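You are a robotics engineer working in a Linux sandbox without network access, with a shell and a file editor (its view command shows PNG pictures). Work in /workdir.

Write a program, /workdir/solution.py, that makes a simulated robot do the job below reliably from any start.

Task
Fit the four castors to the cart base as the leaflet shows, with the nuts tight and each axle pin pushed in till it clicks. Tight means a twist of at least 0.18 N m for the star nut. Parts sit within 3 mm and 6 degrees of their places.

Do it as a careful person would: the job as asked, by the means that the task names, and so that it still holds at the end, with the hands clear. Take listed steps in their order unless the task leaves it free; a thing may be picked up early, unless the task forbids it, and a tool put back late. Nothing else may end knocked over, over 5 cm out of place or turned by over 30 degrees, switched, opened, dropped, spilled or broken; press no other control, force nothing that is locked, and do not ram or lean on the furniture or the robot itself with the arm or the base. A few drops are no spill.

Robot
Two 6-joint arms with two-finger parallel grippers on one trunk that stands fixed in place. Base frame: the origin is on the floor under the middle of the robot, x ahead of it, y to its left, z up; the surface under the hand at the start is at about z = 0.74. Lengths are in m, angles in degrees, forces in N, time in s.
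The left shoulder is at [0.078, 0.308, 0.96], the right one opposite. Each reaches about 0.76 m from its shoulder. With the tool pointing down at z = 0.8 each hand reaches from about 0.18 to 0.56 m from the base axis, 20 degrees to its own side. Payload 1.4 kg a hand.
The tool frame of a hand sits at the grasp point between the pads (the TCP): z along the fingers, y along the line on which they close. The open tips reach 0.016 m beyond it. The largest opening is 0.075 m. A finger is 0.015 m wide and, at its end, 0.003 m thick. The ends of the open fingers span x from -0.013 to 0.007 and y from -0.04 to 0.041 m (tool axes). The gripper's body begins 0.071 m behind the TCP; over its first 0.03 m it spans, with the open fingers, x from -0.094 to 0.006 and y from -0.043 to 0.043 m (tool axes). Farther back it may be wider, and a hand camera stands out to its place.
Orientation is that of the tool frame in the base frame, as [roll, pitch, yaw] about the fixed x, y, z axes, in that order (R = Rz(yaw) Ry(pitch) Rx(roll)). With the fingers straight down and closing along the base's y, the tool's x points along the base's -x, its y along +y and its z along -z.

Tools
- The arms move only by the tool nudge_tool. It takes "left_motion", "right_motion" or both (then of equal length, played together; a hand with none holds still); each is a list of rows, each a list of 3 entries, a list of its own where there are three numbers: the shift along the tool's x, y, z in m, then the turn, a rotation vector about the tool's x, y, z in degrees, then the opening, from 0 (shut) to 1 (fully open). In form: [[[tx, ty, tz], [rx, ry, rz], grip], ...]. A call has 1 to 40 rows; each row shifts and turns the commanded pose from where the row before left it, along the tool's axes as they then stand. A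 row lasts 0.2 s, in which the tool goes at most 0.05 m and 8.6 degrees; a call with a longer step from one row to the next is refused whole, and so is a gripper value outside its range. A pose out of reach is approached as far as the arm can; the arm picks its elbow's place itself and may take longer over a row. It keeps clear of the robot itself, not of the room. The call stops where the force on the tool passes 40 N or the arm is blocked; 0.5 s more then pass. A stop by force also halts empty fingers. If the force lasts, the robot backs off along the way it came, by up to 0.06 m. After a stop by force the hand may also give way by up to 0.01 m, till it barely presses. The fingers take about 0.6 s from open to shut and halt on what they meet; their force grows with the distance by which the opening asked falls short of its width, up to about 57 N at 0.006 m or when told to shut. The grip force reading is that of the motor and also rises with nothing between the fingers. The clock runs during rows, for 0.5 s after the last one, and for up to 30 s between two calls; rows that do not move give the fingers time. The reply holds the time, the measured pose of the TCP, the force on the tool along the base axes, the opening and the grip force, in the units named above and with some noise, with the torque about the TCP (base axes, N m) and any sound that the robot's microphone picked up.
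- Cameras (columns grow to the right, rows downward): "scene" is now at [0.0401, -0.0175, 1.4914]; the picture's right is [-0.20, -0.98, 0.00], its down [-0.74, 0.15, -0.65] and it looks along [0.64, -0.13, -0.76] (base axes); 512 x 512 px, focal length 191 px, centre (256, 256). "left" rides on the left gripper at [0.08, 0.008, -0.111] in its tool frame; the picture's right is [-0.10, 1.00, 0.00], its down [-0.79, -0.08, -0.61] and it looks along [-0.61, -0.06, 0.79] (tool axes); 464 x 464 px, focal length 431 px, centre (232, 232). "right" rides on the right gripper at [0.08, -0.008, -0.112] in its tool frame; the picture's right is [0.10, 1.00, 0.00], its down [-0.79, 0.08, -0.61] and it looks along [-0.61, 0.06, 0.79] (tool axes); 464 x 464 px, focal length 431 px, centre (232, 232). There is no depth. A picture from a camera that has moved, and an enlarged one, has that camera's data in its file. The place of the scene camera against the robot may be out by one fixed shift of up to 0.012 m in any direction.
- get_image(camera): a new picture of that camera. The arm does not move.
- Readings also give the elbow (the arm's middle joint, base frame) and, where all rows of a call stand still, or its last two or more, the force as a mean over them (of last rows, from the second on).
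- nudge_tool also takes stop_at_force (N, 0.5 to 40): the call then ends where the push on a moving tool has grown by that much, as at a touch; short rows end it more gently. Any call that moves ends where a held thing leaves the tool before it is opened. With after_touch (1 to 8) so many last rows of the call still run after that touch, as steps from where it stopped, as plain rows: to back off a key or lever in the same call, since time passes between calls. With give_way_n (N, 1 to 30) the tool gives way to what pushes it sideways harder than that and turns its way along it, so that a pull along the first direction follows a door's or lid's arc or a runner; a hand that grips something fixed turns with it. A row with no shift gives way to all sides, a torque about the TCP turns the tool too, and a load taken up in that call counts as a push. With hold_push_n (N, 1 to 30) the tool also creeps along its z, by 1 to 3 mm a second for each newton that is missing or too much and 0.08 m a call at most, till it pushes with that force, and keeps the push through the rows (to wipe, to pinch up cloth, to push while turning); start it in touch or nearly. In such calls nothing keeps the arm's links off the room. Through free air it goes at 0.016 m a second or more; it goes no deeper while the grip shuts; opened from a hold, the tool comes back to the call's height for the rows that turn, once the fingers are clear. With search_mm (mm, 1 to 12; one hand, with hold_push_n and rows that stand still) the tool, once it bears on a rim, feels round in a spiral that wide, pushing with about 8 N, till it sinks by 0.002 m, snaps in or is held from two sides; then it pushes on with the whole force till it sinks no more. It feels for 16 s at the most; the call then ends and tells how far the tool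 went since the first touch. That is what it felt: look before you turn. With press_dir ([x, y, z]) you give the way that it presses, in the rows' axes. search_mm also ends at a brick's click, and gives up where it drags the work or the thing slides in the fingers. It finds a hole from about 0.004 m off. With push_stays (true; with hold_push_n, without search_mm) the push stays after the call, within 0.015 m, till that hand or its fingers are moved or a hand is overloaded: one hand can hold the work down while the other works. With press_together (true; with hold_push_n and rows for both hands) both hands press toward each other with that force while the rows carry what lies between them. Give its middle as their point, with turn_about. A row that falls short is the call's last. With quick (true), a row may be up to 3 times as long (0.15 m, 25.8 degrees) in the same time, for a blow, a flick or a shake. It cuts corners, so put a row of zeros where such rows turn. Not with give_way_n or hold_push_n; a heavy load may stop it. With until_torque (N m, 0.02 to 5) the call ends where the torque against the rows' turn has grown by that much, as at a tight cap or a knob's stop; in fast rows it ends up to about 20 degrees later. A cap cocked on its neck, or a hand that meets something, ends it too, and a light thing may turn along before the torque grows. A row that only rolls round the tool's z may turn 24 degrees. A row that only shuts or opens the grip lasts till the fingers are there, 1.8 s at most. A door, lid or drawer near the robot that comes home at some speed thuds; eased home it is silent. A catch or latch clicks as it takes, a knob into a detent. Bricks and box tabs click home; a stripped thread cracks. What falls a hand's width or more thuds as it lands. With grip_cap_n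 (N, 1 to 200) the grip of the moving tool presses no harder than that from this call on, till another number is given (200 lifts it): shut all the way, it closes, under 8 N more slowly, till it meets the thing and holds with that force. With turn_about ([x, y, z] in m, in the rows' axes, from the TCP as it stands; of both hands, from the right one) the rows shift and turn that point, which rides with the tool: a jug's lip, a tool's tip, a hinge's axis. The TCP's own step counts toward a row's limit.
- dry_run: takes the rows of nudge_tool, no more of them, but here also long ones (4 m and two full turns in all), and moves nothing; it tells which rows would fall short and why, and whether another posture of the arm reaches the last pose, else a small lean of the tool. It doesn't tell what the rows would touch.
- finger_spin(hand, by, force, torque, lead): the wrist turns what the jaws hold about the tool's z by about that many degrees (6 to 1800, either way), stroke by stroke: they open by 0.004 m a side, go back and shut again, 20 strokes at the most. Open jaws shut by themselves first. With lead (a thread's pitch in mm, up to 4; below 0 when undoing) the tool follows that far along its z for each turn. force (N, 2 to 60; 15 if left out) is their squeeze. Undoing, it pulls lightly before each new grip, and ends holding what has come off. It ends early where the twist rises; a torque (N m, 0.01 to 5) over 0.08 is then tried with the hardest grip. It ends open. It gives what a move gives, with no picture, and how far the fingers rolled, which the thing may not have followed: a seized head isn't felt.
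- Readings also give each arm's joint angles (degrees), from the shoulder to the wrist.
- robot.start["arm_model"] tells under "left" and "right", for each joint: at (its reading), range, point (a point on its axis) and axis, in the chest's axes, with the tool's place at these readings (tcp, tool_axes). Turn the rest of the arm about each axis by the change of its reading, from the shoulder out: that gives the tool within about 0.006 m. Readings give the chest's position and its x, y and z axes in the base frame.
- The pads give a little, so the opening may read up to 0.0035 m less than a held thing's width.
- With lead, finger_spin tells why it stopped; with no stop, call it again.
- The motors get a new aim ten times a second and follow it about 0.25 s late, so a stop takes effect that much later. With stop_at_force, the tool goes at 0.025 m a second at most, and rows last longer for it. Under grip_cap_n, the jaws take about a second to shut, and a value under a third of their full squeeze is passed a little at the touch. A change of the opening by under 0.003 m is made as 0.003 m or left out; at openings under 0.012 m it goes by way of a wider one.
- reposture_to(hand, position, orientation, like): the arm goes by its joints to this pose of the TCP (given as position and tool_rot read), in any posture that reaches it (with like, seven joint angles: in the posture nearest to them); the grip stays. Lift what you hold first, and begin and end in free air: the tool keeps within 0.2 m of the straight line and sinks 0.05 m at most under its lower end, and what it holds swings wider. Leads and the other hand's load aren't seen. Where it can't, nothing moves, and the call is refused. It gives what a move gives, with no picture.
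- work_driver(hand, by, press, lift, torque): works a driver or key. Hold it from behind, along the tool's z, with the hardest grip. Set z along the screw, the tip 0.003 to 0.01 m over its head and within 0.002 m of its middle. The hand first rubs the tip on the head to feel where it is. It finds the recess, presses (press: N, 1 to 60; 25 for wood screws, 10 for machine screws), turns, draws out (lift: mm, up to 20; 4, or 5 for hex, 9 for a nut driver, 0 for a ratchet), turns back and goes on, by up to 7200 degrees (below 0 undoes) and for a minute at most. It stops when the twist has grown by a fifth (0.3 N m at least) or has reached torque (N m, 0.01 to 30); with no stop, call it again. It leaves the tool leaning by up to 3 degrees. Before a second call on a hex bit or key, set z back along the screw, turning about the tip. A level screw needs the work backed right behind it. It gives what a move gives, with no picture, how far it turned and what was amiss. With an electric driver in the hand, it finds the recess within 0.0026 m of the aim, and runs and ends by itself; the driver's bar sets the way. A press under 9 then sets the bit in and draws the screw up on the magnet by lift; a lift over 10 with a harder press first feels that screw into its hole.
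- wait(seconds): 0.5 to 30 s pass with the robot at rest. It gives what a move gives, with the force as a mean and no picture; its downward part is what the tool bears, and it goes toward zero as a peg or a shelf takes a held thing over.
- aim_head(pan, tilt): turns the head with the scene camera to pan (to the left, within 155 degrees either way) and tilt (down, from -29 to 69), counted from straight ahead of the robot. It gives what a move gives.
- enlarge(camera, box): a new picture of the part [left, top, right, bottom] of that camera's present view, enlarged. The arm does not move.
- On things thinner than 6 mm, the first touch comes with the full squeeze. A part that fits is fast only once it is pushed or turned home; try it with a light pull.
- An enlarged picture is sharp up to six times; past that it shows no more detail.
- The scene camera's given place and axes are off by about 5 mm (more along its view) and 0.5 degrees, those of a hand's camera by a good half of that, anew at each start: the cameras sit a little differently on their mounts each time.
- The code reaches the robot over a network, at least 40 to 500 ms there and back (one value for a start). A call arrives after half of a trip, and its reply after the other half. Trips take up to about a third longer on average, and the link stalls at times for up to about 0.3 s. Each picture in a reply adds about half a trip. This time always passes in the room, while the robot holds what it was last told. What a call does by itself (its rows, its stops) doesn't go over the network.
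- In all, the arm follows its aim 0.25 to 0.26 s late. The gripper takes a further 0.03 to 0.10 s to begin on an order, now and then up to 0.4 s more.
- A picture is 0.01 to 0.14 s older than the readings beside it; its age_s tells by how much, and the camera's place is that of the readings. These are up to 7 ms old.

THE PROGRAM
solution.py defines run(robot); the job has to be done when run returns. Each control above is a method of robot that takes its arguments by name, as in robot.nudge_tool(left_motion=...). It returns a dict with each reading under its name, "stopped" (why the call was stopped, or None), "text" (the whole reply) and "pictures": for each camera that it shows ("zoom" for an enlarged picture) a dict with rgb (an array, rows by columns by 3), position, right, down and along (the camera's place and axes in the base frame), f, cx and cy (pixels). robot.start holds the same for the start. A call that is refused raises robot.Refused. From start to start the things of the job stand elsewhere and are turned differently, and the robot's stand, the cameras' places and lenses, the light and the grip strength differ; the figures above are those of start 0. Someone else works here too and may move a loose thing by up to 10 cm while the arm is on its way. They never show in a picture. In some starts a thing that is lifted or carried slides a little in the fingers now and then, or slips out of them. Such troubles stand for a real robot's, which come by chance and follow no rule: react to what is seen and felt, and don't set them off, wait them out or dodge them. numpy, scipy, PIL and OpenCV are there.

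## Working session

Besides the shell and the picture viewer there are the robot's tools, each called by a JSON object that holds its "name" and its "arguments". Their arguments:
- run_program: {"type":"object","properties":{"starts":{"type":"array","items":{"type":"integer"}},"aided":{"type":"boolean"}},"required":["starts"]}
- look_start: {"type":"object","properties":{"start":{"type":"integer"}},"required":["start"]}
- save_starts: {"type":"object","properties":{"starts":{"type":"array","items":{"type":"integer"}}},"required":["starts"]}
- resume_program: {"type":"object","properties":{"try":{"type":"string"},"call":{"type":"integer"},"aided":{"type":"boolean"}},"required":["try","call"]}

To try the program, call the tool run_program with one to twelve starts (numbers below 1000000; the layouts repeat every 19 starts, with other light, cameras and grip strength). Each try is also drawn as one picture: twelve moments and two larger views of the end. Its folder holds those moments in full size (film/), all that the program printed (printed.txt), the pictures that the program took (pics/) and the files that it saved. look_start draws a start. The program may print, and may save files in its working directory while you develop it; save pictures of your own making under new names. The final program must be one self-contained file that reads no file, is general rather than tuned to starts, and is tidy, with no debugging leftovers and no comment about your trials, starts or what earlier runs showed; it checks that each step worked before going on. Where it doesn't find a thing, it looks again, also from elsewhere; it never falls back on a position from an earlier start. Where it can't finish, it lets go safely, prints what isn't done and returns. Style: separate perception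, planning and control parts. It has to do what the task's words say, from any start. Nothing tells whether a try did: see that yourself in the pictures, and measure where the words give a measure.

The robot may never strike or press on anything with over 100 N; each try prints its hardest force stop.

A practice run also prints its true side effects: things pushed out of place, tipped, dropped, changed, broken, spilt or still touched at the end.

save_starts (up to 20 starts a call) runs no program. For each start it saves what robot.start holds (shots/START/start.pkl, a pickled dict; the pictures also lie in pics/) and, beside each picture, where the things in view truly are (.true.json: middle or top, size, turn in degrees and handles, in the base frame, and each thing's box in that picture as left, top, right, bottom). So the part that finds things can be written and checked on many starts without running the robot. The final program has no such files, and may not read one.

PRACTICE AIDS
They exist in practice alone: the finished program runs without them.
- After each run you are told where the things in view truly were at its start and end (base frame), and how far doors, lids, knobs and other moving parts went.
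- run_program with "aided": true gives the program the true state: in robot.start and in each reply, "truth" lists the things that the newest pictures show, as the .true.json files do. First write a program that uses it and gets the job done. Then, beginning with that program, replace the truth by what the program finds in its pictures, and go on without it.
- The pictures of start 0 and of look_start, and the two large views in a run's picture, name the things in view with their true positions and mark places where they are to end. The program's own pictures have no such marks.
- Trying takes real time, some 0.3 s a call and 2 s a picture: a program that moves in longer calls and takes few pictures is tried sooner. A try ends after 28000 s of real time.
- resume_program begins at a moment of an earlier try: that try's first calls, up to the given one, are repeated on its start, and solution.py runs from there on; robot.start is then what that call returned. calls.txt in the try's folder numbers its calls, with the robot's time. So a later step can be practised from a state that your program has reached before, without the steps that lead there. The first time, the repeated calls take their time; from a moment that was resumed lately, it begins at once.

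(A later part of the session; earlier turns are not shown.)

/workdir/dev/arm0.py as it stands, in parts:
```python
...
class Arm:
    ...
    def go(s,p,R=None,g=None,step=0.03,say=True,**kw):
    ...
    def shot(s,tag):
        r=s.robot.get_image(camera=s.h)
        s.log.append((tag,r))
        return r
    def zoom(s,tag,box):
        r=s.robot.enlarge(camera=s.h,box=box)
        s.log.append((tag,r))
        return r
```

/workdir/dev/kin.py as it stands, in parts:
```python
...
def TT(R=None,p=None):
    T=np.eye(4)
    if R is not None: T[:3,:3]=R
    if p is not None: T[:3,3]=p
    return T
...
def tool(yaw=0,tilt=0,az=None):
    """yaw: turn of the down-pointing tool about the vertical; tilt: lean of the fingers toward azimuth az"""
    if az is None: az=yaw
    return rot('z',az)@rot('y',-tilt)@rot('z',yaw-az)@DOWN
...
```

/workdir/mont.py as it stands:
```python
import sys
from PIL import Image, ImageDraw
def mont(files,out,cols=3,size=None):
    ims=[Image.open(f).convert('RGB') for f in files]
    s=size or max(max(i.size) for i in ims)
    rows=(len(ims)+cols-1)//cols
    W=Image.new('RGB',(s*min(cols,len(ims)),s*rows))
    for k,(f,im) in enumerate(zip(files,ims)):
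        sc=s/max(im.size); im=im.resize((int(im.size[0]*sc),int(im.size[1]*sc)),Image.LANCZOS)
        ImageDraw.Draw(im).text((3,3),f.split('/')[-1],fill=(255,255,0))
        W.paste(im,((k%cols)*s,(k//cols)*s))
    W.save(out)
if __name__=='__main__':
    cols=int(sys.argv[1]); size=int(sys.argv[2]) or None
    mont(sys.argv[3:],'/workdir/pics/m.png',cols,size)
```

```bash
cd /workdir; head -120 runs/004_start0/printed.txt | cut -c1-190; python3 mont.py 5 400 $(ls runs/004_start0/pics/*.png | grep -v 000_)
```

```text
right go [ 0.3  -0.45  0.92] err [ 0.3  0.9  3.4 -0.6 -0.4 -0.3] None F [-0.6, 0.7, 0.8] q [-27.5, 11.4, 0.0, 104.9, 63.1, 90.3, -27.2] gap 0.0749
left go [0.42 0.16 0.86] err [-3.2 -0.5  4.6 -0.3 -0.2 -0.1] None F [-2.6, 1.0, -0.1] q [19.3, 37.3, 0.0, 81.4, 61.1, 89.8, 19.1] gap 0.0749
0 1 [ 1.6  0.1 -1.8] [-2.1 -0.4  2.8 -0.3 -0.1 -0.1] [-2.3, 0.1, -0.1]
0 1 [ 1.5 -0.2 -2.3] [-2.7 -0.7  2.3 -0.2 -0.1 -0.1] [-1.4, 0.9, 0.6]
0 1 [ 4.1  0.2 -1.8] [-0.6 -0.3  2.8 -0.3 -0.2 -0. ] [-2.3, 1.0, 0.5]
0 1 [ 4.  -0.5 -1.9] [-1.2 -1.   2.7 -0.3 -0.3 -0. ] [-1.6, 1.1, -1.0]
0 1 [ 4.7 -0.6 -2.4] [-1.  -1.1  2.2 -0.3 -0.3 -0. ] [-1.6, 0.1, 0.6]
0 -1 [ 4.8 -0.6 -2.3] [-0.4 -1.1  2.3 -0.3 -0.3 -0. ] [-2.3, -0.7, 0.6]
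0 -1 [ 4.6 -0.5 -2.1] [-0.1 -1.   2.5 -0.3 -0.3 -0. ] [0.2, 0.0, -0.4]
0 -1 [ 4.6 -0.5 -2.2] [ 0.4 -1.   2.4 -0.3 -0.2 -0. ] [-1.3, 0.3, 0.1]
0 -1 [ 4.7 -0.6 -2.1] [ 1.  -1.1  2.5 -0.3 -0.3 -0. ] [0.4, -0.1, -0.2]
0 -1 [ 4.5 -0.7 -2.5] [ 1.3 -1.2  2.1 -0.3 -0.3 -0. ] [1.0, -0.2, 0.1]
0 -1 [ 4.5 -0.7 -2.6] [ 1.8 -1.2  2.  -0.3 -0.3 -0. ] [1.0, -0.5, 0.5]
0 -1 [ 4.3 -0.9 -2.5] [ 2.1 -1.4  2.1 -0.3 -0.2 -0.1] [0.2, -0.7, -0.4]
0 -1 [ 2.3 -0.8 -3.8] [ 0.6 -1.3  0.8 -0.2  0.1 -0.1] [-0.5, -0.1, 0.4]
0 1 [ 2.2 -0.3 -3.9] [ 0.  -0.8  0.7 -0.2  0.1 -0.1] [-0.4, -0.8, -0.3]
0 1 [ 2.3 -0.3 -3.9] [-0.4 -0.8  0.7 -0.2  0.1 -0.1] [1.0, 1.8, 0.6]
0 1 [ 2.5 -0.1 -4. ] [-0.7 -0.6  0.6 -0.1  0.1  0. ] [-2.1, 0.7, -0.5]
1 1 [0.1 0.  0.1] [-0.6 -1.1  0.7 -0.1  0.1  0. ] [-1.0, 0.0, -0.5]
1 1 [0.  0.2 0.2] [-0.7 -1.4  0.8 -0.1  0.1  0. ] [-0.6, 0.1, -0.3]
1 1 [0.3 0.7 0. ] [-0.4 -1.4  0.6 -0.1  0.1  0.1] [-0.8, 0.7, 0.6]
1 1 [0.3 0.7 0.1] [-0.4 -1.9  0.7 -0.1  0.1  0.1] [0.0, -0.6, -0.1]
1 1 [0.5 0.9 0.1] [-0.2 -2.2  0.7 -0.1  0.1  0.1] [0.0, 0.5, 0.2]
1 -1 [0.5 0.9 0.1] [-0.2 -1.7  0.7 -0.1  0.1  0.1] [-1.3, 0.5, 0.2]
1 -1 [0.6 1.  0.2] [-0.1 -1.1  0.8 -0.1  0.1  0.1] [-1.3, -0.7, 0.0]
1 -1 [0.5 0.5 0.2] [-0.2 -1.1  0.8 -0.2  0.1  0. ] [0.1, 0.2, 1.3]
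1 -1 [0.4 0.4 0.1] [-0.3 -0.7  0.7 -0.1  0.1  0. ] [0.2, 0.1, 0.1]
1 -1 [ 0.2 -0.1  0.2] [-0.5 -0.7  0.8 -0.1  0.1  0. ] [0.1, 0.1, 0.5]
1 -1 [-0.1 -0.3  0.2] [-0.8 -0.4  0.8 -0.1  0.1 -0.1] [-0.7, -0.1, 0.5]
1 -1 [ 0.  -0.3  0.2] [-0.7  0.1  0.8 -0.1  0.1 -0.1] [-1.0, -0.1, -0.4]
1 -1 [ 0.  -1.   0.2] [-0.7 -0.1  0.8 -0.1  0.1 -0.1] [-1.0, 0.2, -0.8]
1 1 [ 1.2 -0.7  1.1] [ 0.5 -0.3  1.7 -0.2 -0.1 -0. ] [-1.9, 1.0, 0.3]
1 1 [ 1.5 -0.5  1.2] [ 0.8 -0.6  1.8 -0.2 -0.1 -0. ] [-0.9, -0.9, -0.2]
1 1 [ 1.5 -0.5  1.1] [ 0.8 -1.1  1.7 -0.2 -0.1 -0. ] [-0.8, -0.3, 0.9]
2 1 [-0.1  0.1  0.2] [ 0.7 -1.   1.4 -0.2 -0.1 -0. ] [0.6, 0.4, 0.4]
2 1 [-0.1  0.1  0.2] [ 0.7 -1.   0.9 -0.2 -0.1 -0. ] [-0.4, 0.1, 0.0]
2 1 [-0.3  0.2  0.3] [ 0.5 -0.9  0.5 -0.2 -0.   0. ] [0.0, -0.2, 0.2]
2 1 [-0.3  0.2  0.3] [ 0.5 -0.9  0.  -0.2 -0.   0. ] [-0.5, -0.3, 0.6]
2 1 [-0.3  0.2  0.3] [ 0.5 -0.9 -0.5 -0.2 -0.   0. ] [-0.3, -0.7, 0.0]
2 -1 [-0.3  0.2  0.3] [ 0.5 -0.9  0.  -0.2 -0.   0. ] [0.4, -0.1, 0.0]
2 -1 [-0.7  0.3  0.2] [ 0.1 -0.8  0.4 -0.2 -0.   0. ] [-1.2, -0.2, 0.7]
2 -1 [-0.6  0.3  0.2] [ 0.2 -0.8  0.9 -0.2 -0.   0. ] [-1.3, 0.0, -0.8]
2 -1 [-0.4  0.3  0.1] [ 0.4 -0.8  1.3 -0.2 -0.   0. ] [0.1, -0.6, 0.2]
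2 -1 [-0.7 -0.2  0.1] [ 0.1 -1.3  1.8 -0.2 -0.   0. ] [-0.2, -0.1, 0.6]
2 -1 [-0.4  0.   0. ] [ 0.4 -1.1  2.2 -0.2 -0.   0. ] [-0.4, 0.0, 0.5]
2 -1 [-0.2  0.3 -0.1] [ 0.6 -0.8  2.6 -0.2 -0.1 -0. ] [0.6, 0.2, -0.1]
2 -1 [-0.2  0.3 -0.1] [ 0.6 -0.8  3.1 -0.2 -0.1 -0. ] [-0.5, 0.4, -0.4]
2 1 [-0.2  0.3 -0.1] [ 0.6 -0.8  2.6 -0.2 -0.1 -0. ] [0.6, 0.3, 0.0]
2 1 [-0.3  0.4 -0.1] [ 0.5 -0.7  2.1 -0.2 -0.1 -0. ] [-0.3, 0.8, 0.9]
2 1 [-0.5  0.6  0.2] [ 0.3 -0.5  1.9 -0.2 -0.   0.1] [-0.6, 0.5, -0.9]
left go [0.41 0.16 0.83] err [ 1.3 -0.5  2.9 -0.2 -0.   0. ] None F [1.9, -0.3, -0.8] q [19.5, 38.6, 0.0, 86.8, 54.5, 89.8, 19.5] gap 0.0749
left go [0.39 0.15 0.83] err [-0.2 -0.6 -3.7  0.2  0.6  0.3] None F [2.3, -0.6, -0.2] q [26.7, 36.8, 0.0, 91.7, 52.2, 89.9, -18.0] gap 0.0749
left go [0.39 0.14 0.83] err [-0.1  0.1 -3.7  0.3  0.6  0.7] None F [0.9, -0.2, -1.2] q [31.6, 33.6, 0.0, 97.0, 50.1, 90.0, -57.7] gap 0.0749
left go [0.39 0.16 0.83] err [-2.2 -1.3 -4.1  0.3  0.5 -0.7] None F [0.1, -0.3, -0.9] q [16.6, 24.8, 0.0, 110.9, 44.9, 90.1, 105.8] gap 0.0749
left go [0.42 0.16 0.82] err [ 6.4 -1.8 -2.3  3.  -8.2 16.8] None F [-3.9, 1.9, -0.6] q [14.0, 63.8, 0.0, 51.5, 84.1, 80.5, 29.8] gap 0.0749
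left go [0.39 0.17 0.83] err [-8.7 -9.9 -2.4  4.5 -3.9 16.2] None F [1.2, 0.1, -0.6] q [31.7, 15.5, 0.0, 126.7, 15.6, 117.2, 41.4] gap 0.0749
left go [0.5  0.3  0.82] err [-50.3  16.8  18.    4.5  -5.1  16.5] None F [-1.9, 0.1, 0.4] q [-1.9, 36.6, 0.0, 88.2, 50.5, 95.0, 14.4] gap 0.0749
time: 70.6
left_position: [0.4497, 0.3168, 0.838]
left_tool_rot: [176.3, 5.7, -163.7]
left_ft_force: [-1.9, 0.1, 0.4]
left_wrist_torque: [0.05, 0.0, 0.03]
left_finger_gap: 0.0749
left_grip_force: 0.0
left_joint angles: [-1.9, 36.6, 0.0, 88.2, 50.5, 95.0, 14.4]
left_elbow: [0.2371, 0.3058, 1.1718]
right_position: [0.299, -0.4486, 0.9218]
right_tool_rot: [-179.7, 0.1, 179.7]
right_ft_force: [0.1, 0.2, -0.6]
right_wrist_torque: [-0.01, -0.01, 0.01]
right_finger_gap: 0.0749
right_grip_force: 0.1
right_joint angles: [-27.6, 11.6, 0.0, 105.2, 63.0, 90.3, -27.3]
right_elbow: [0.125, -0.3338, 1.2191]
left joints allow a turn about the tool's z of: [130.0, -100.0]
chest position: [-0.0001, -0.0, 0.9598]
chest axes: [[1.0, 0.0, 0.0], [0.0, 1.0, 0.0], [0.0, 0.0, 1.0]]
head pan, tilt: [-11.5, 49.2]
left go [0.48 0.3  0.8 ] err [  6.3   6.9   3.8   2.6 -13.4   5. ] None F [-6.2, -0.1, 0.2] q [-1.0, 69.2, 0.0, 39.9, 82.6, 91.0, 4.6] gap 0.0749
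left go [0.47 0.3  0.8 ] err [-11.2   5.5   4.8   2.7  -8.2   5.1] None F [0.8, -0.5, -0.6] q [7.1, 32.9, 0.0, 104.8, 34.7, 94.0, -78.1] gap 0.0749
left go [0.45 0.2  0.88] err [-14.3   0.1  -3.1   1.8  -8.3   4.3] None F [-1.6, 1.5, 1.1] q [19.3, 31.0, 0.0, 88.2, 53.7, 94.7, -21.7] gap 0.0749
left go [0.46 0.02 0.84] err [ 6.   1.6  0.5  1.6 -9.1  4. ] None F [-2.2, 1.8, 0.6] q [35.8, 49.0, 0.0, 66.1, 50.9, 103.1, 38.1] gap 0.0749
left go [0.46 0.02 0.84] err [ 9.1  2.9  1.3  1.9 -9.3  4.8] None F [-0.3, -0.1, 0.3] q [37.9, 49.8, 0.0, 65.0, 52.6, 90.0, -48.1] gap 0.0749
left go [0.5  0.02 0.9 ] err [-4.   1.1  8.   1.5 -9.2  3.7] None F [-2.7, 0.8, -0.6] q [34.8, 49.2, 0.0, 51.3, 59.1, 90.9, -22.8] gap 0.0749
left go [0.45 0.05 0.93] err [-8.8 -1.7 -8.5  2.4 -7.9  4. ] None F [1.5, 0.5, -1.2] q [36.0, 33.3, 0.0, 74.8, 52.1, 99.0, 7.6] gap 0.0749
left go [0.35 0.3  0.93] err [-23.5  -9.7 -11.7   2.3  -9.    4.5] None F [1.2, -0.6, 0.8] q [2.8, 1.8, 0.0, 116.0, 53.4, 93.1, 7.2] gap 0.0749
time: 92.6
left_position: [0.3265, 0.2903, 0.9183]
left_tool_rot: [178.0, 9.1, -175.6]
left_ft_force: [1.2, -0.6, 0.8]
left_wrist_torque: [0.06, 0.02, -0.02]
left_finger_gap: 0.0749
left_grip_force: 0.1
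left_joint angles: [2.8, 1.8, 0.0, 116.0, 53.4, 93.1, 7.2]
left_elbow: [0.0879, 0.2989, 1.224]
right_position: [0.2988, -0.4483, 0.9215]
right_tool_rot: [-179.7, 0.1, 179.7]
right_ft_force: [0.5, 0.1, 0.4]
right_wrist_torque: [-0.02, -0.01, -0.02]
right_finger_gap: 0.0749
right_grip_force: 0.1
right_joint angles: [-27.6, 11.6, 0.0, 105.2, 63.0, 90.2, -27.3]
right_elbow: [0.125, -0.3338, 1.2191]
left joints allow a turn about the tool's z of: [130.0, -110.0]
chest position: [-0.0001, -0.0, 0.9598]
chest axes: [[1.0, 0.0, 0.0], [0.0, 1.0, 0.0], [0.0, 0.0, 1.0]]
head pan, tilt: [-11.5, 49.2]
right go [ 0.39  -0.385  0.8  ] err [-2.7 -1.4  1.7  0.  -0.1  0.1] None F [-2.0, 0.9, 0.8] q [-13.1, 34.3, 0.0, 102.1, 43.5, 90.0, -13.2] gap 0.0749
right go [ 0.39  -0.385  0.8  ] err [-1.2 -0.1 -3.2  0.2  0.8 -0.5] None F [0.5, -0.8, -1.9] q [-7.2, 26.8, 0.0, 115.9, 38.1, 89.9, -96.7] gap 0.0749
right go [ 0.39  -0.385  0.84 ] err [-3.6 -0.2 -4.7  0.2  0.7 -0.3] None F [0.2, 0.2, -0.9] q [-7.3, 21.4, 0.0, 113.5, 45.9, 89.9, -96.9] gap 0.0749
right go [ 0.39 -0.3   0.84] err [-1.  -1.8  2.   0.2 -0.2  0. ] None F [0.0, 0.1, 0.3] q [-0.3, 28.3, 0.0, 101.3, 50.2, 89.8, -0.3] gap 0.0749
right go [ 0.39 -0.3   0.84] err [-0.9  0.1 -2.   0.1  0.5 -0.4] None F [2.8, 0.2, -1.1] q [7.5, 21.5, 0.0, 112.6, 46.4, 89.9, -82.0] gap 0.0749
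right go [ 0.465 -0.47   0.83 ] err [ 0.3  1.   3.5 -0.3 -0.5  0.4] None F [-2.4, 1.3, -0.7] q [-20.6, 52.6, 0.0, 61.7, 65.2, 90.1, -21.0] gap 0.0749
right go [ 0.465 -0.47   0.79 ] err [ 4.2 -0.1  7.5 -0.4 -0.8  0.4] None F [0.3, 0.0, 1.0] q [-20.5, 55.8, 0.0, 64.2, 59.2, 90.1, -20.9] gap 0.0749
right go [ 0.465 -0.3    0.86 ] err [-3.4 -0.7 -9.7  0.3  1.2  0.3] None F [0.3, -0.2, -1.1] q [-0.2, 44.6, 0.0, 72.6, 64.1, 89.7, -0.5] gap 0.0749
right go [ 0.47 -0.18  0.84] err [-1.7  2.6  1.4  0.7 -0.2  0.3] None F [-3.4, -0.9, 0.4] q [15.0, 49.3, 0.0, 66.1, 64.2, 89.4, 14.7] gap 0.0749
right go [ 0.47 -0.18  0.84] err [-1.  -2.1 -5.2 -0.1  0.8 -0.5] None F [2.0, 0.9, -0.4] q [21.5, 43.8, 0.0, 77.4, 59.5, 89.8, -68.0] gap 0.0749
right go [ 0.5  -0.15  0.92] err [-0.5  0.4  1.1 -0.2 -0.4  0.4] None F [-4.2, -0.5, -1.0] q [19.8, 47.2, 0.0, 50.6, 72.9, 86.0, -25.4] gap 0.0749
right go [ 0.7  -0.2   0.92] err [-172.6   45.3    1.4    3.5   -9.2   39.3] None F [1.1, -0.2, -0.6] q [17.9, 62.9, 0.0, 21.0, 87.2, 86.3, -21.3] gap 0.0749
time: 125.9
```

View /workdir/pics/m.png

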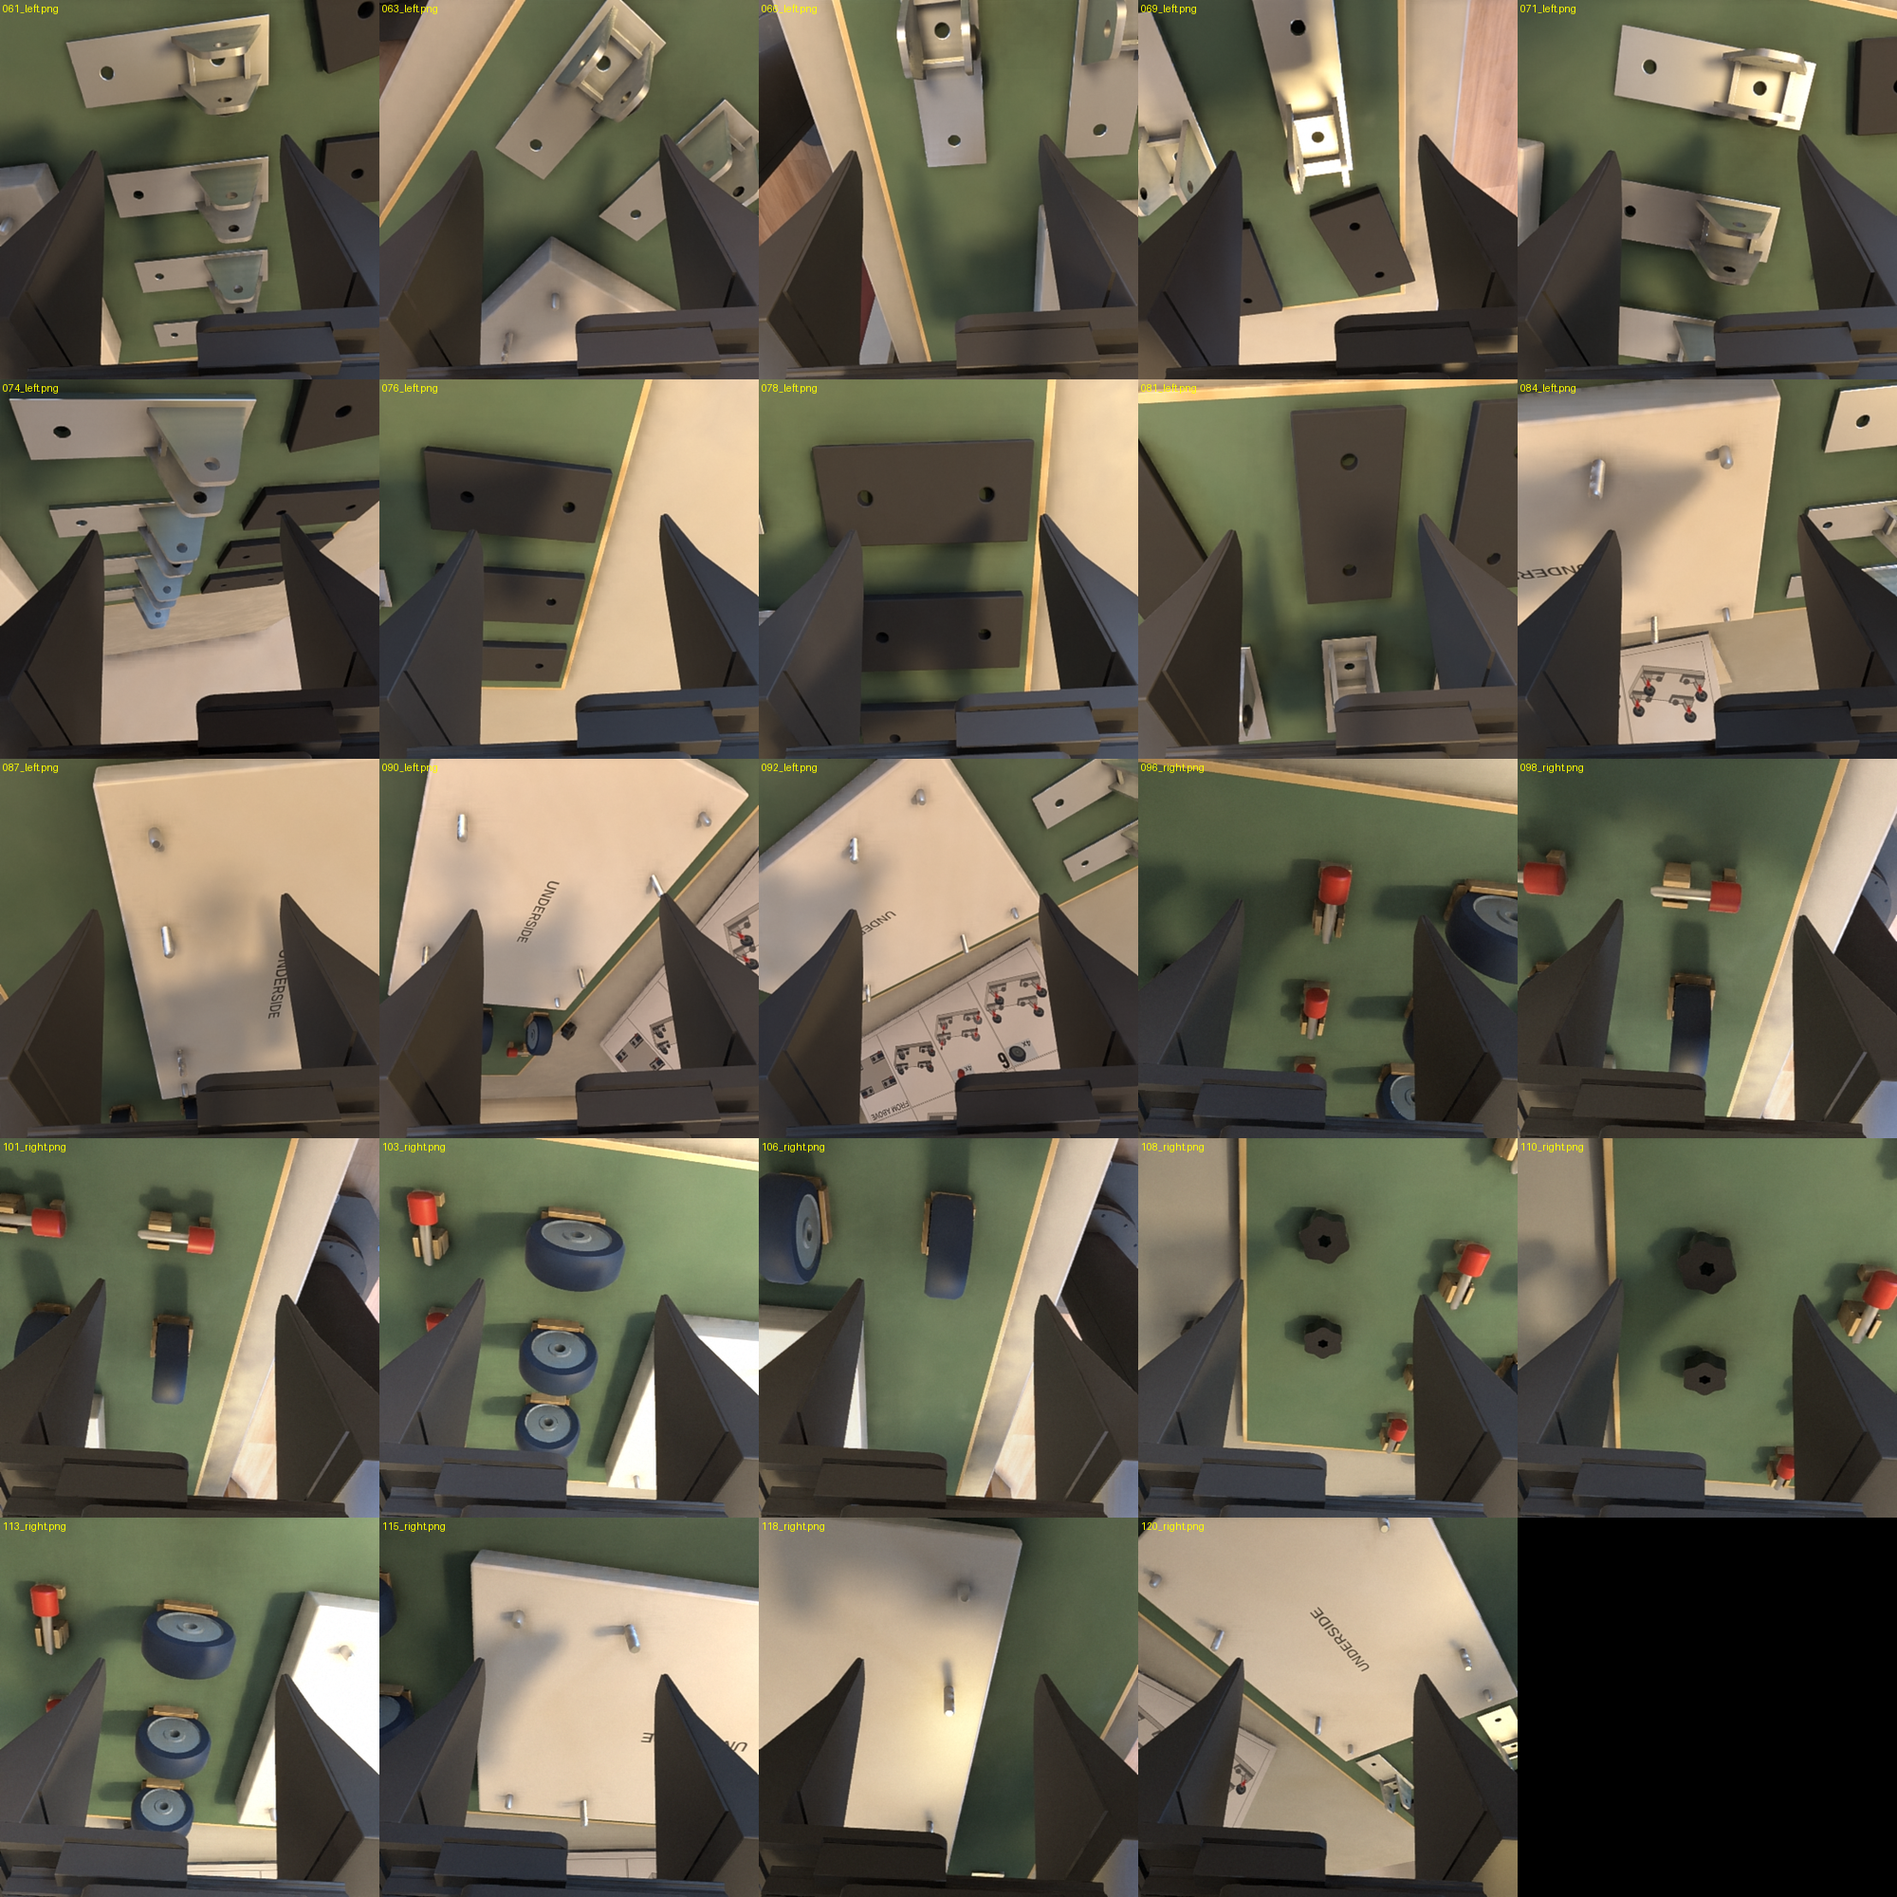

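```bash
cd /workdir; cat > dev/tools.py <<'E'
import sys,json,pickle,cv2
sys.path.insert(0,'/workdir/dev')
from kin import *
from PIL import Image
def load(path):
    d=json.load(open(path.replace('.png','.json')))
    d={k:(np.array(v) if isinstance(v,list) else v) for k,v in d.items()}
    d['rgb']=np.array(Image.open(path).convert('RGB'))
    return d
def camT(p):
    R=np.array([p['right'],p['down'],p['along']]).T
    return TT(Rot.from_matrix(R).as_matrix(),p['position'])
def proj(p,X,T=None):
    T=camT(p) if T is None else T
    Y=(np.asarray(X)-T[:3,3])@T[:3,:3]
    return np.stack([p['f']*Y[...,0]/Y[...,2]+p['cx'],p['f']*Y[...,1]/Y[...,2]+p['cy']],-1)
def back(p,uv,z,T=None):
    T=camT(p) if T is None else T
    uv=np.asarray(uv,float)
    d=np.stack([(uv[...,0]-p['cx'])/p['f'],(uv[...,1]-p['cy'])/p['f'],np.ones(uv.shape[:-1])],-1)@T[:3,:3].T
    return T[:3,3]+d*((z-T[2,3])/d[...,2])[...,None]
def crop(path,box,sc,grid=10,gain=1):
    im=np.array(Image.open(path).convert('RGB')) if isinstance(path,str) else path
    l,t,r,b=box
    im=cv2.resize(im[t:b,l:r],None,fx=sc,fy=sc,interpolation=cv2.INTER_CUBIC)
    im=np.clip(im*float(gain),0,255).astype(np.uint8)
    for x in range((l//grid+1)*grid,r,grid):
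        cv2.line(im,(int((x-l)*sc),0),(int((x-l)*sc),6),(255,255,0),1)
        if x%(2*grid)==0: cv2.putText(im,str(x),(int((x-l)*sc)-10,18),0,.35,(255,255,0))
    for y in range((t//grid+1)*grid,b,grid):
        cv2.line(im,(0,int((y-t)*sc)),(6,int((y-t)*sc)),(255,255,0),1)
        if y%(2*grid)==0: cv2.putText(im,str(y),(8,int((y-t)*sc)+4),0,.35,(255,255,0))
    return im
def tile(ims,cols,out='/workdir/pics/m.png'):
    h=max(i.shape[0] for i in ims);w=max(i.shape[1] for i in ims)
    W=np.zeros((h*((len(ims)+cols-1)//cols),w*min(cols,len(ims)),3),np.uint8)
    for k,i in enumerate(ims):
        if i.ndim==2: i=np.dstack([i]*3)
        W[k//cols*h:k//cols*h+i.shape[0],k%cols*w:k%cols*w+i.shape[1]]=i
    Image.fromarray(W).save(out)
E
cat > dev/exp2.py <<'E'
def look(A,tag,X,w):
    r=A.shot(tag);p=r['pictures'][A.h]
    return r
def run(robot):
    L,R=Arm(robot,'left'),Arm(robot,'right')
    R.go([0.3,-0.45,0.92],tool(0))
    L.go([0.42,0.16,0.86],tool(0))
    L.go([0.40,0.17,0.81],tool(0,25)); L.shot('f'); L.zoom('f',[130,0,370,240])
    L.go([0.40,0.16,0.83],tool(0,0))
    L.go([0.39,0.17,0.82],tool(-90,0)); L.shot('f'); L.zoom('f',[130,0,370,240])
    L.go([0.39,0.20,0.82],tool(-90,25)); L.shot('f'); L.zoom('f',[130,0,370,240])
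    L.go([0.39,0.16,0.83],tool(0,0))
    L.go([0.39,0.16,0.82],tool(90,-25)); L.shot('f'); L.zoom('f',[130,0,370,240])
    L.go([0.39,0.2,0.82],tool(100,0)); L.shot('f'); L.zoom('f',[130,0,370,240])
    L.go([0.35,0.2,0.9],tool(0,0))
    L.go([0.46,0.02,0.81],tool(0,30)); L.shot('b'); L.zoom('b',[80,40,380,240]);L.zoom('b',[80,60,180,160]);L.zoom('b',[260,40,360,140])
    L.go([0.35,0.3,0.93],tool(0))
    R.go([0.39,-0.385,0.785],tool(0,0));R.go([0.39,-0.385,0.785],tool(90,0));R.shot('p');R.zoom('p',[140,110,320,290])
    R.go([0.39,-0.385,0.83],tool(0,0))
    R.go([0.39,-0.3,0.82],tool(0,40));R.shot('w');R.zoom('w',[110,60,350,300])
    R.go([0.39,-0.385,0.83],tool(0,0))
    R.go([0.47,-0.47,0.78],tool(0,-10));R.shot('n');R.zoom('n',[160,90,310,240])
    R.go([0.47,-0.47,0.78],tool(0,35));R.shot('n');R.zoom('n',[160,110,310,260])
    pickle.dump((L.log,R.log),open('log.pkl','wb'))
E
cat dev/kin.py dev/arm0.py dev/exp2.py > solution.py
```

```text
(no output)
```

{"name": "run_program", "arguments": {"starts": [0], "aided": true}}

```text
start 0: the program ran to its end; ended at 56 s after 41 calls; force stops 0; side effects: none; picture: runs/005_start0/film.png
truly, at the start (base frame, m): cart base middle [0.545, -0.08, 0.773], turned -90.0 degrees; bumper pad middle [0.37, 0.287, 0.753], turned 104.0 degrees; castor fork middle [0.392, 0.16, 0.771], turned -90.0 degrees; castor wheel middle [0.392, -0.301, 0.776], turned -90.0 degrees; bumper pad middle [0.474, 0.298, 0.753], turned -90.0 degrees; castor fork middle [0.474, 0.16, 0.771], turned -90.0 degrees; castor wheel middle [0.474, -0.301, 0.776], turned -90.0 degrees; bumper pad middle [0.556, 0.298, 0.753], turned -90.0 degrees; castor fork middle [0.556, 0.16, 0.771], turned -90.0 degrees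; castor wheel middle [0.556, -0.301, 0.776], turned -90.0 degrees; bumper pad middle [0.638, 0.298, 0.753], turned -90.0 degrees; castor fork middle [0.638, 0.16, 0.771], turned -90.0 degrees; castor wheel middle [0.638, -0.301, 0.776], turned -90.0 degrees; axle pin middle [0.397, -0.385, 0.763], turned -90.0 degrees; axle pin middle [0.479, -0.385, 0.763], turned -90.0 degrees; axle pin middle [0.561, -0.385, 0.763], turned -90.0 degrees
truly, at the end (base frame, m): cart base middle [0.545, -0.08, 0.773], turned -90.0 degrees; bumper pad middle [0.37, 0.287, 0.753], turned 104.0 degrees; castor fork middle [0.392, 0.16, 0.771], turned -90.0 degrees; castor wheel middle [0.392, -0.301, 0.776], turned -90.0 degrees; bumper pad middle [0.474, 0.298, 0.753], turned -90.0 degrees; castor fork middle [0.474, 0.16, 0.771], turned -90.0 degrees; castor wheel middle [0.474, -0.301, 0.776], turned -90.0 degrees; bumper pad middle [0.556, 0.298, 0.753], turned -90.0 degrees; castor fork middle [0.556, 0.16, 0.771], turned -90.0 degrees; castor wheel middle [0.556, -0.301, 0.776], turned -90.0 degrees; bumper pad middle [0.638, 0.298, 0.753], turned -90.0 degrees; castor fork middle [0.638, 0.16, 0.771], turned -90.0 degrees; castor wheel middle [0.638, -0.301, 0.776], turned -90.0 degrees; star nut middle [0.465, -0.471, 0.757], turned 172.0 degrees; star nut middle [0.539, -0.462, 0.757], turned 37.0 degrees; axle pin middle [0.479, -0.385, 0.763], turned -90.0 degrees
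19.2, 37.4, 0.0, 81.3, 61.0, 89.8, 19.1] gap 0.0749
left go [0.4  0.17 0.81] err [-2.7  0.1 -3.3  0.1  0.8 -0.1] None F [0.1, -0.3, -0.4] q [22.8, 20.8, 0.0, 122.8, 13.9, 99.2, 20.9] gap 0.0749
left go [0.4  0.16 0.83] err [ 0.  -0.6  2.5  0.2 -0.6 -0.1] None F [-2.9, 0.6, 1.0] q [20.3, 36.1, 0.0, 91.1, 52.4, 90.4, 20.2] gap 0.0749
left go [0.39 0.17 0.82] err [ 0.   0.9 -3.3  0.3  0.5  0.5] None F [1.5, -0.9, -0.5] q [27.6, 31.5, 0.0, 102.8, 46.2, 90.0, -61.9] gap 0.0749
left go [0.39 0.2  0.82] err [-0.6  0.9 -3.3  0.7  0.6  0.3] None F [1.8, -0.9, 0.1] q [12.1, 23.2, 0.0, 115.0, 36.9, 66.1, -76.5] gap 0.0749
left go [0.39 0.16 0.83] err [-0.1  1.1  1.8 -0.2 -0.3 -0.1] None F [-0.6, 0.7, -0.3] q [20.4, 34.2, 0.0, 94.3, 51.1, 89.9, 20.2] gap 0.0749
left go [0.39 0.16 0.82] err [-1.4  0.5 -5.1  0.5  0.5 -0.6] None F [0.8, 0.0, -0.1] q [5.3, 28.2, 0.0, 118.2, 32.1, 65.5, 95.2] gap 0.0749
left go [0.39 0.2  0.82] err [-3.4 -0.1 -4.3 -0.2  0.6 -0. ] None F [-0.3, 0.1, -0.4] q [9.9, 22.7, 0.0, 117.0, 40.9, 89.7, 109.9] gap 0.0749
left go [0.35 0.2  0.9 ] err [-1.5  0.8 -6.3 -0.   0.7  0.9] None F [0.4, 0.5, -1.3] q [16.4, 19.7, 0.0, 101.4, 59.6, 89.8, 17.3] gap 0.0749
left go [0.46 0.02 0.81] err [-0.5  0.7  3.4 -0.2  0.3 -0.3] None F [-1.8, 1.2, 0.2] q [38.1, 41.3, 0.0, 88.6, 25.7, 107.6, 34.1] gap 0.0749
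left go [0.35 0.3  0.93] err [-1.8 -0.4 -6.4  0.4  0.8  0.3] None F [-1.1, -0.5, -0.7] q [0.2, 15.0, 0.0, 100.5, 65.2, 90.4, 0.5] gap 0.0749
right go [ 0.39  -0.385  0.785] err [-3.3 -1.5  2.3  0.  -0.1  0.1] None F [-1.9, 0.6, 1.1] q [-13.1, 35.9, 0.0, 103.3, 40.8, 90.0, -13.2] gap 0.0749
right go [ 0.39  -0.385  0.785] err [-1.9 -0.4 -2.8  0.1  0.7 -0.4] None F [1.6, -0.1, -0.2] q [-7.2, 28.6, 0.0, 117.2, 34.9, 90.0, -96.8] gap 0.0749
right go [ 0.39  -0.385  0.83 ] err [ 0.6  0.4  0.4 -0.1 -0.3  0.4] None F [0.6, 0.3, 0.2] q [-12.6, 31.4, 0.0, 99.2, 49.0, 90.0, -13.1] gap 0.0749
right go [ 0.39 -0.3   0.82] err [-0.6  0.4 -2.   0.3  0.7  0.2] None F [1.3, -0.6, -0.6] q [-0.1, 5.8, 0.0, 147.3, -12.4, 89.6, 0.0] gap 0.0749
right go [ 0.39  -0.385  0.83 ] err [-0.1  2.8  1.   0.4 -0.3  0. ] None F [-2.9, 0.7, 0.7] q [-12.6, 31.3, 0.0, 99.4, 49.2, 89.6, -12.6] gap 0.0749
right go [ 0.47 -0.47  0.78] err [ 1.7  3.4  3.8  0.2 -0.5  0.2] None F [-4.4, 1.0, 1.1] q [-19.1, 72.4, 0.0, 37.4, 79.3, 92.9, -19.0] gap 0.0749
right go [ 0.47 -0.47  0.78] err [-1.7 -0.3 -3.5 -0.1  0.8  0. ] None F [1.6, -0.6, -0.8] q [-25.8, 34.6, 0.0, 113.1, 0.8, 75.8, -21.9] gap 0.0749
```

```bash
cd /workdir; python3 mont.py 4 450 $(ls runs/005_start0/pics/*zoom.png | grep -v 000_)
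```

```text
(no output)
```

View /workdir/pics/m.png

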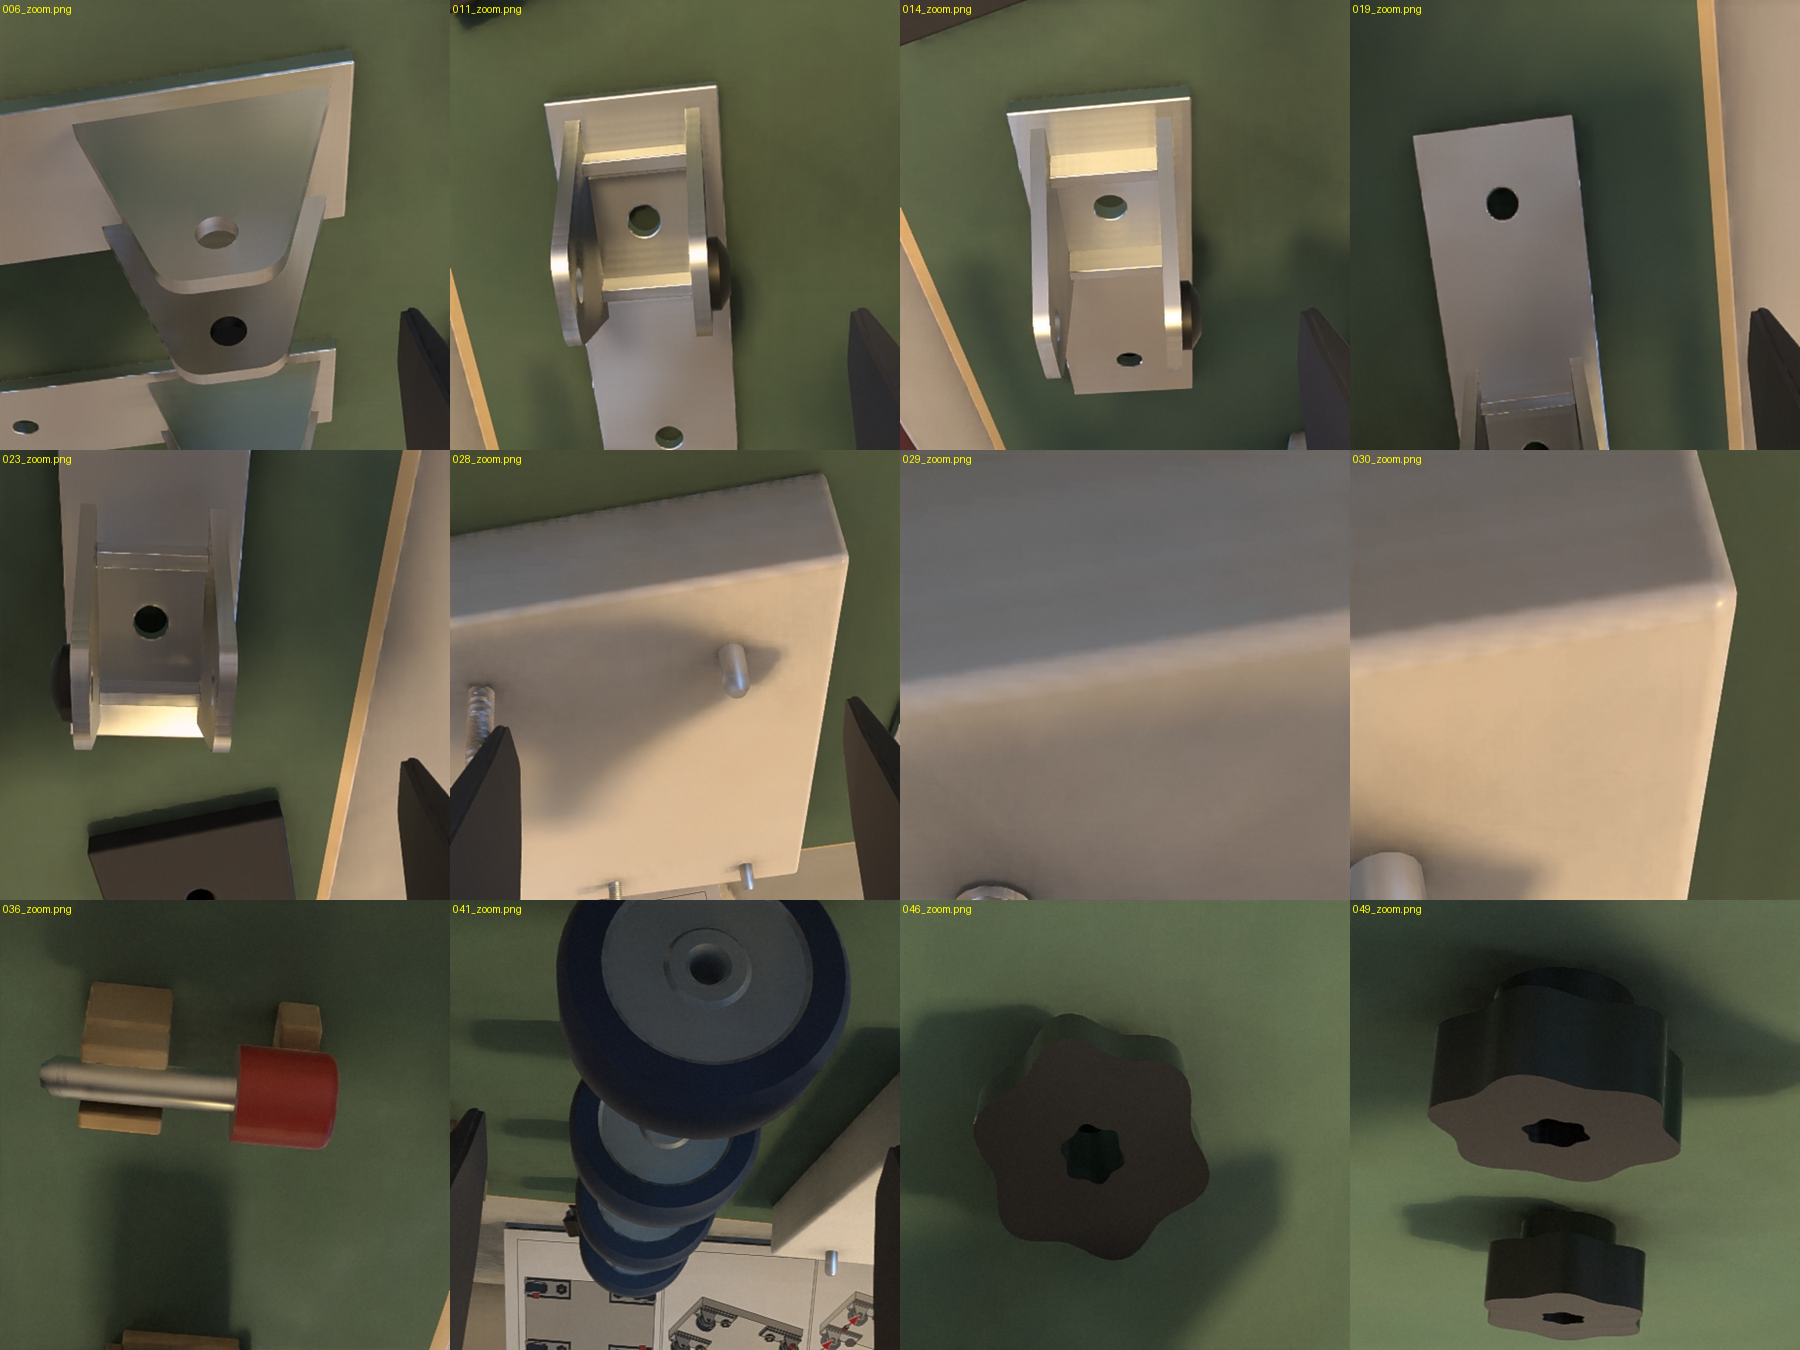

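```bash
cd /workdir; cat > /tmp/m1.py <<'E'
import sys; sys.path.insert(0,'/workdir/dev')
from tools import *
p=load('runs/002_start0/pics/003_zoom.png')
for z in (0.769,0.774):
    c=back(p,[(43,166),(390,116),(457,311),(56,376)],z);print(c, c.mean(0))
    print(back(p,[(144,172),(302,149),(343,302),(167,331),(73,182),(371,138),(419,289),(86,344)],z)-c.mean(0))
p=load('runs/002_start0/pics/004_zoom.png')
print('pad',back(p,[(99,171),(230,152),(226,203),(91,221),(122,192),(198,180)],.757))
print('fork',back(p,[(402,312),(403,356),(258,381),(379,337)],.752))
def rect(p,z,x0,x1,y0,y1,s):
    ys=np.arange(y1,y0,-s);xs=np.arange(x1,x0,-s)
    X=np.stack(np.broadcast_arrays(xs[:,None],ys[None,:],z),-1)
    uv=proj(p,X).astype(np.float32)
    return cv2.remap(p['rgb'],uv[...,0]-.5,uv[...,1]-.5,cv2.INTER_CUBIC)
tile([crop('runs/004_start0/pics/078_left.png',(55,60,350,220),3,gain=2),crop('runs/004_start0/pics/071_left.png',(100,20,395,180),3),crop('runs/005_start0/pics/026_left.png' if 0 else 'runs/004_start0/pics/115_right.png',(100,20,395,180),3),crop('runs/004_start0/pics/084_left.png',(55,0,350,160),3)],2)
E
python3 /tmp/m1.py
```

```text
[[ 0.6728  0.0721  0.769 ]
 [ 0.6697 -0.2372  0.769 ]
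 [ 0.4607 -0.2353  0.769 ]
 [ 0.4658  0.0735  0.769 ]] [ 0.5672 -0.0817  0.769 ]
[[ 0.0814  0.0689  0.    ]
 [ 0.0799 -0.0698  0.    ]
 [-0.0809 -0.0686  0.    ]
 [-0.0795  0.0695  0.    ]
 [ 0.0825  0.1296  0.    ]
 [ 0.0803 -0.1322  0.    ]
 [-0.0811 -0.1302  0.    ]
 [-0.0786  0.1312  0.    ]]
[[ 0.6684  0.0715  0.774 ]
 [ 0.6653 -0.2357  0.774 ]
 [ 0.4578 -0.2338  0.774 ]
 [ 0.4629  0.0729  0.774 ]] [ 0.5636 -0.0813  0.774 ]
[[ 0.0809  0.0685  0.    ]
 [ 0.0793 -0.0693  0.    ]
 [-0.0803 -0.0682  0.    ]
 [-0.079   0.069   0.    ]
 [ 0.0819  0.1287  0.    ]
 [ 0.0797 -0.1313  0.    ]
 [-0.0805 -0.1293  0.    ]
 [-0.078   0.1303  0.    ]]
pad [[0.6044 0.3556 0.757 ]
 [0.6023 0.2487 0.757 ]
 [0.5507 0.2483 0.757 ]
 [0.5551 0.3546 0.757 ]
 [0.5789 0.3337 0.757 ]
 [0.5785 0.2729 0.757 ]]
fork [[0.4272 0.1105 0.752 ]
 [0.3914 0.111  0.752 ]
 [0.3933 0.2159 0.752 ]
 [0.4101 0.1282 0.752 ]]
```

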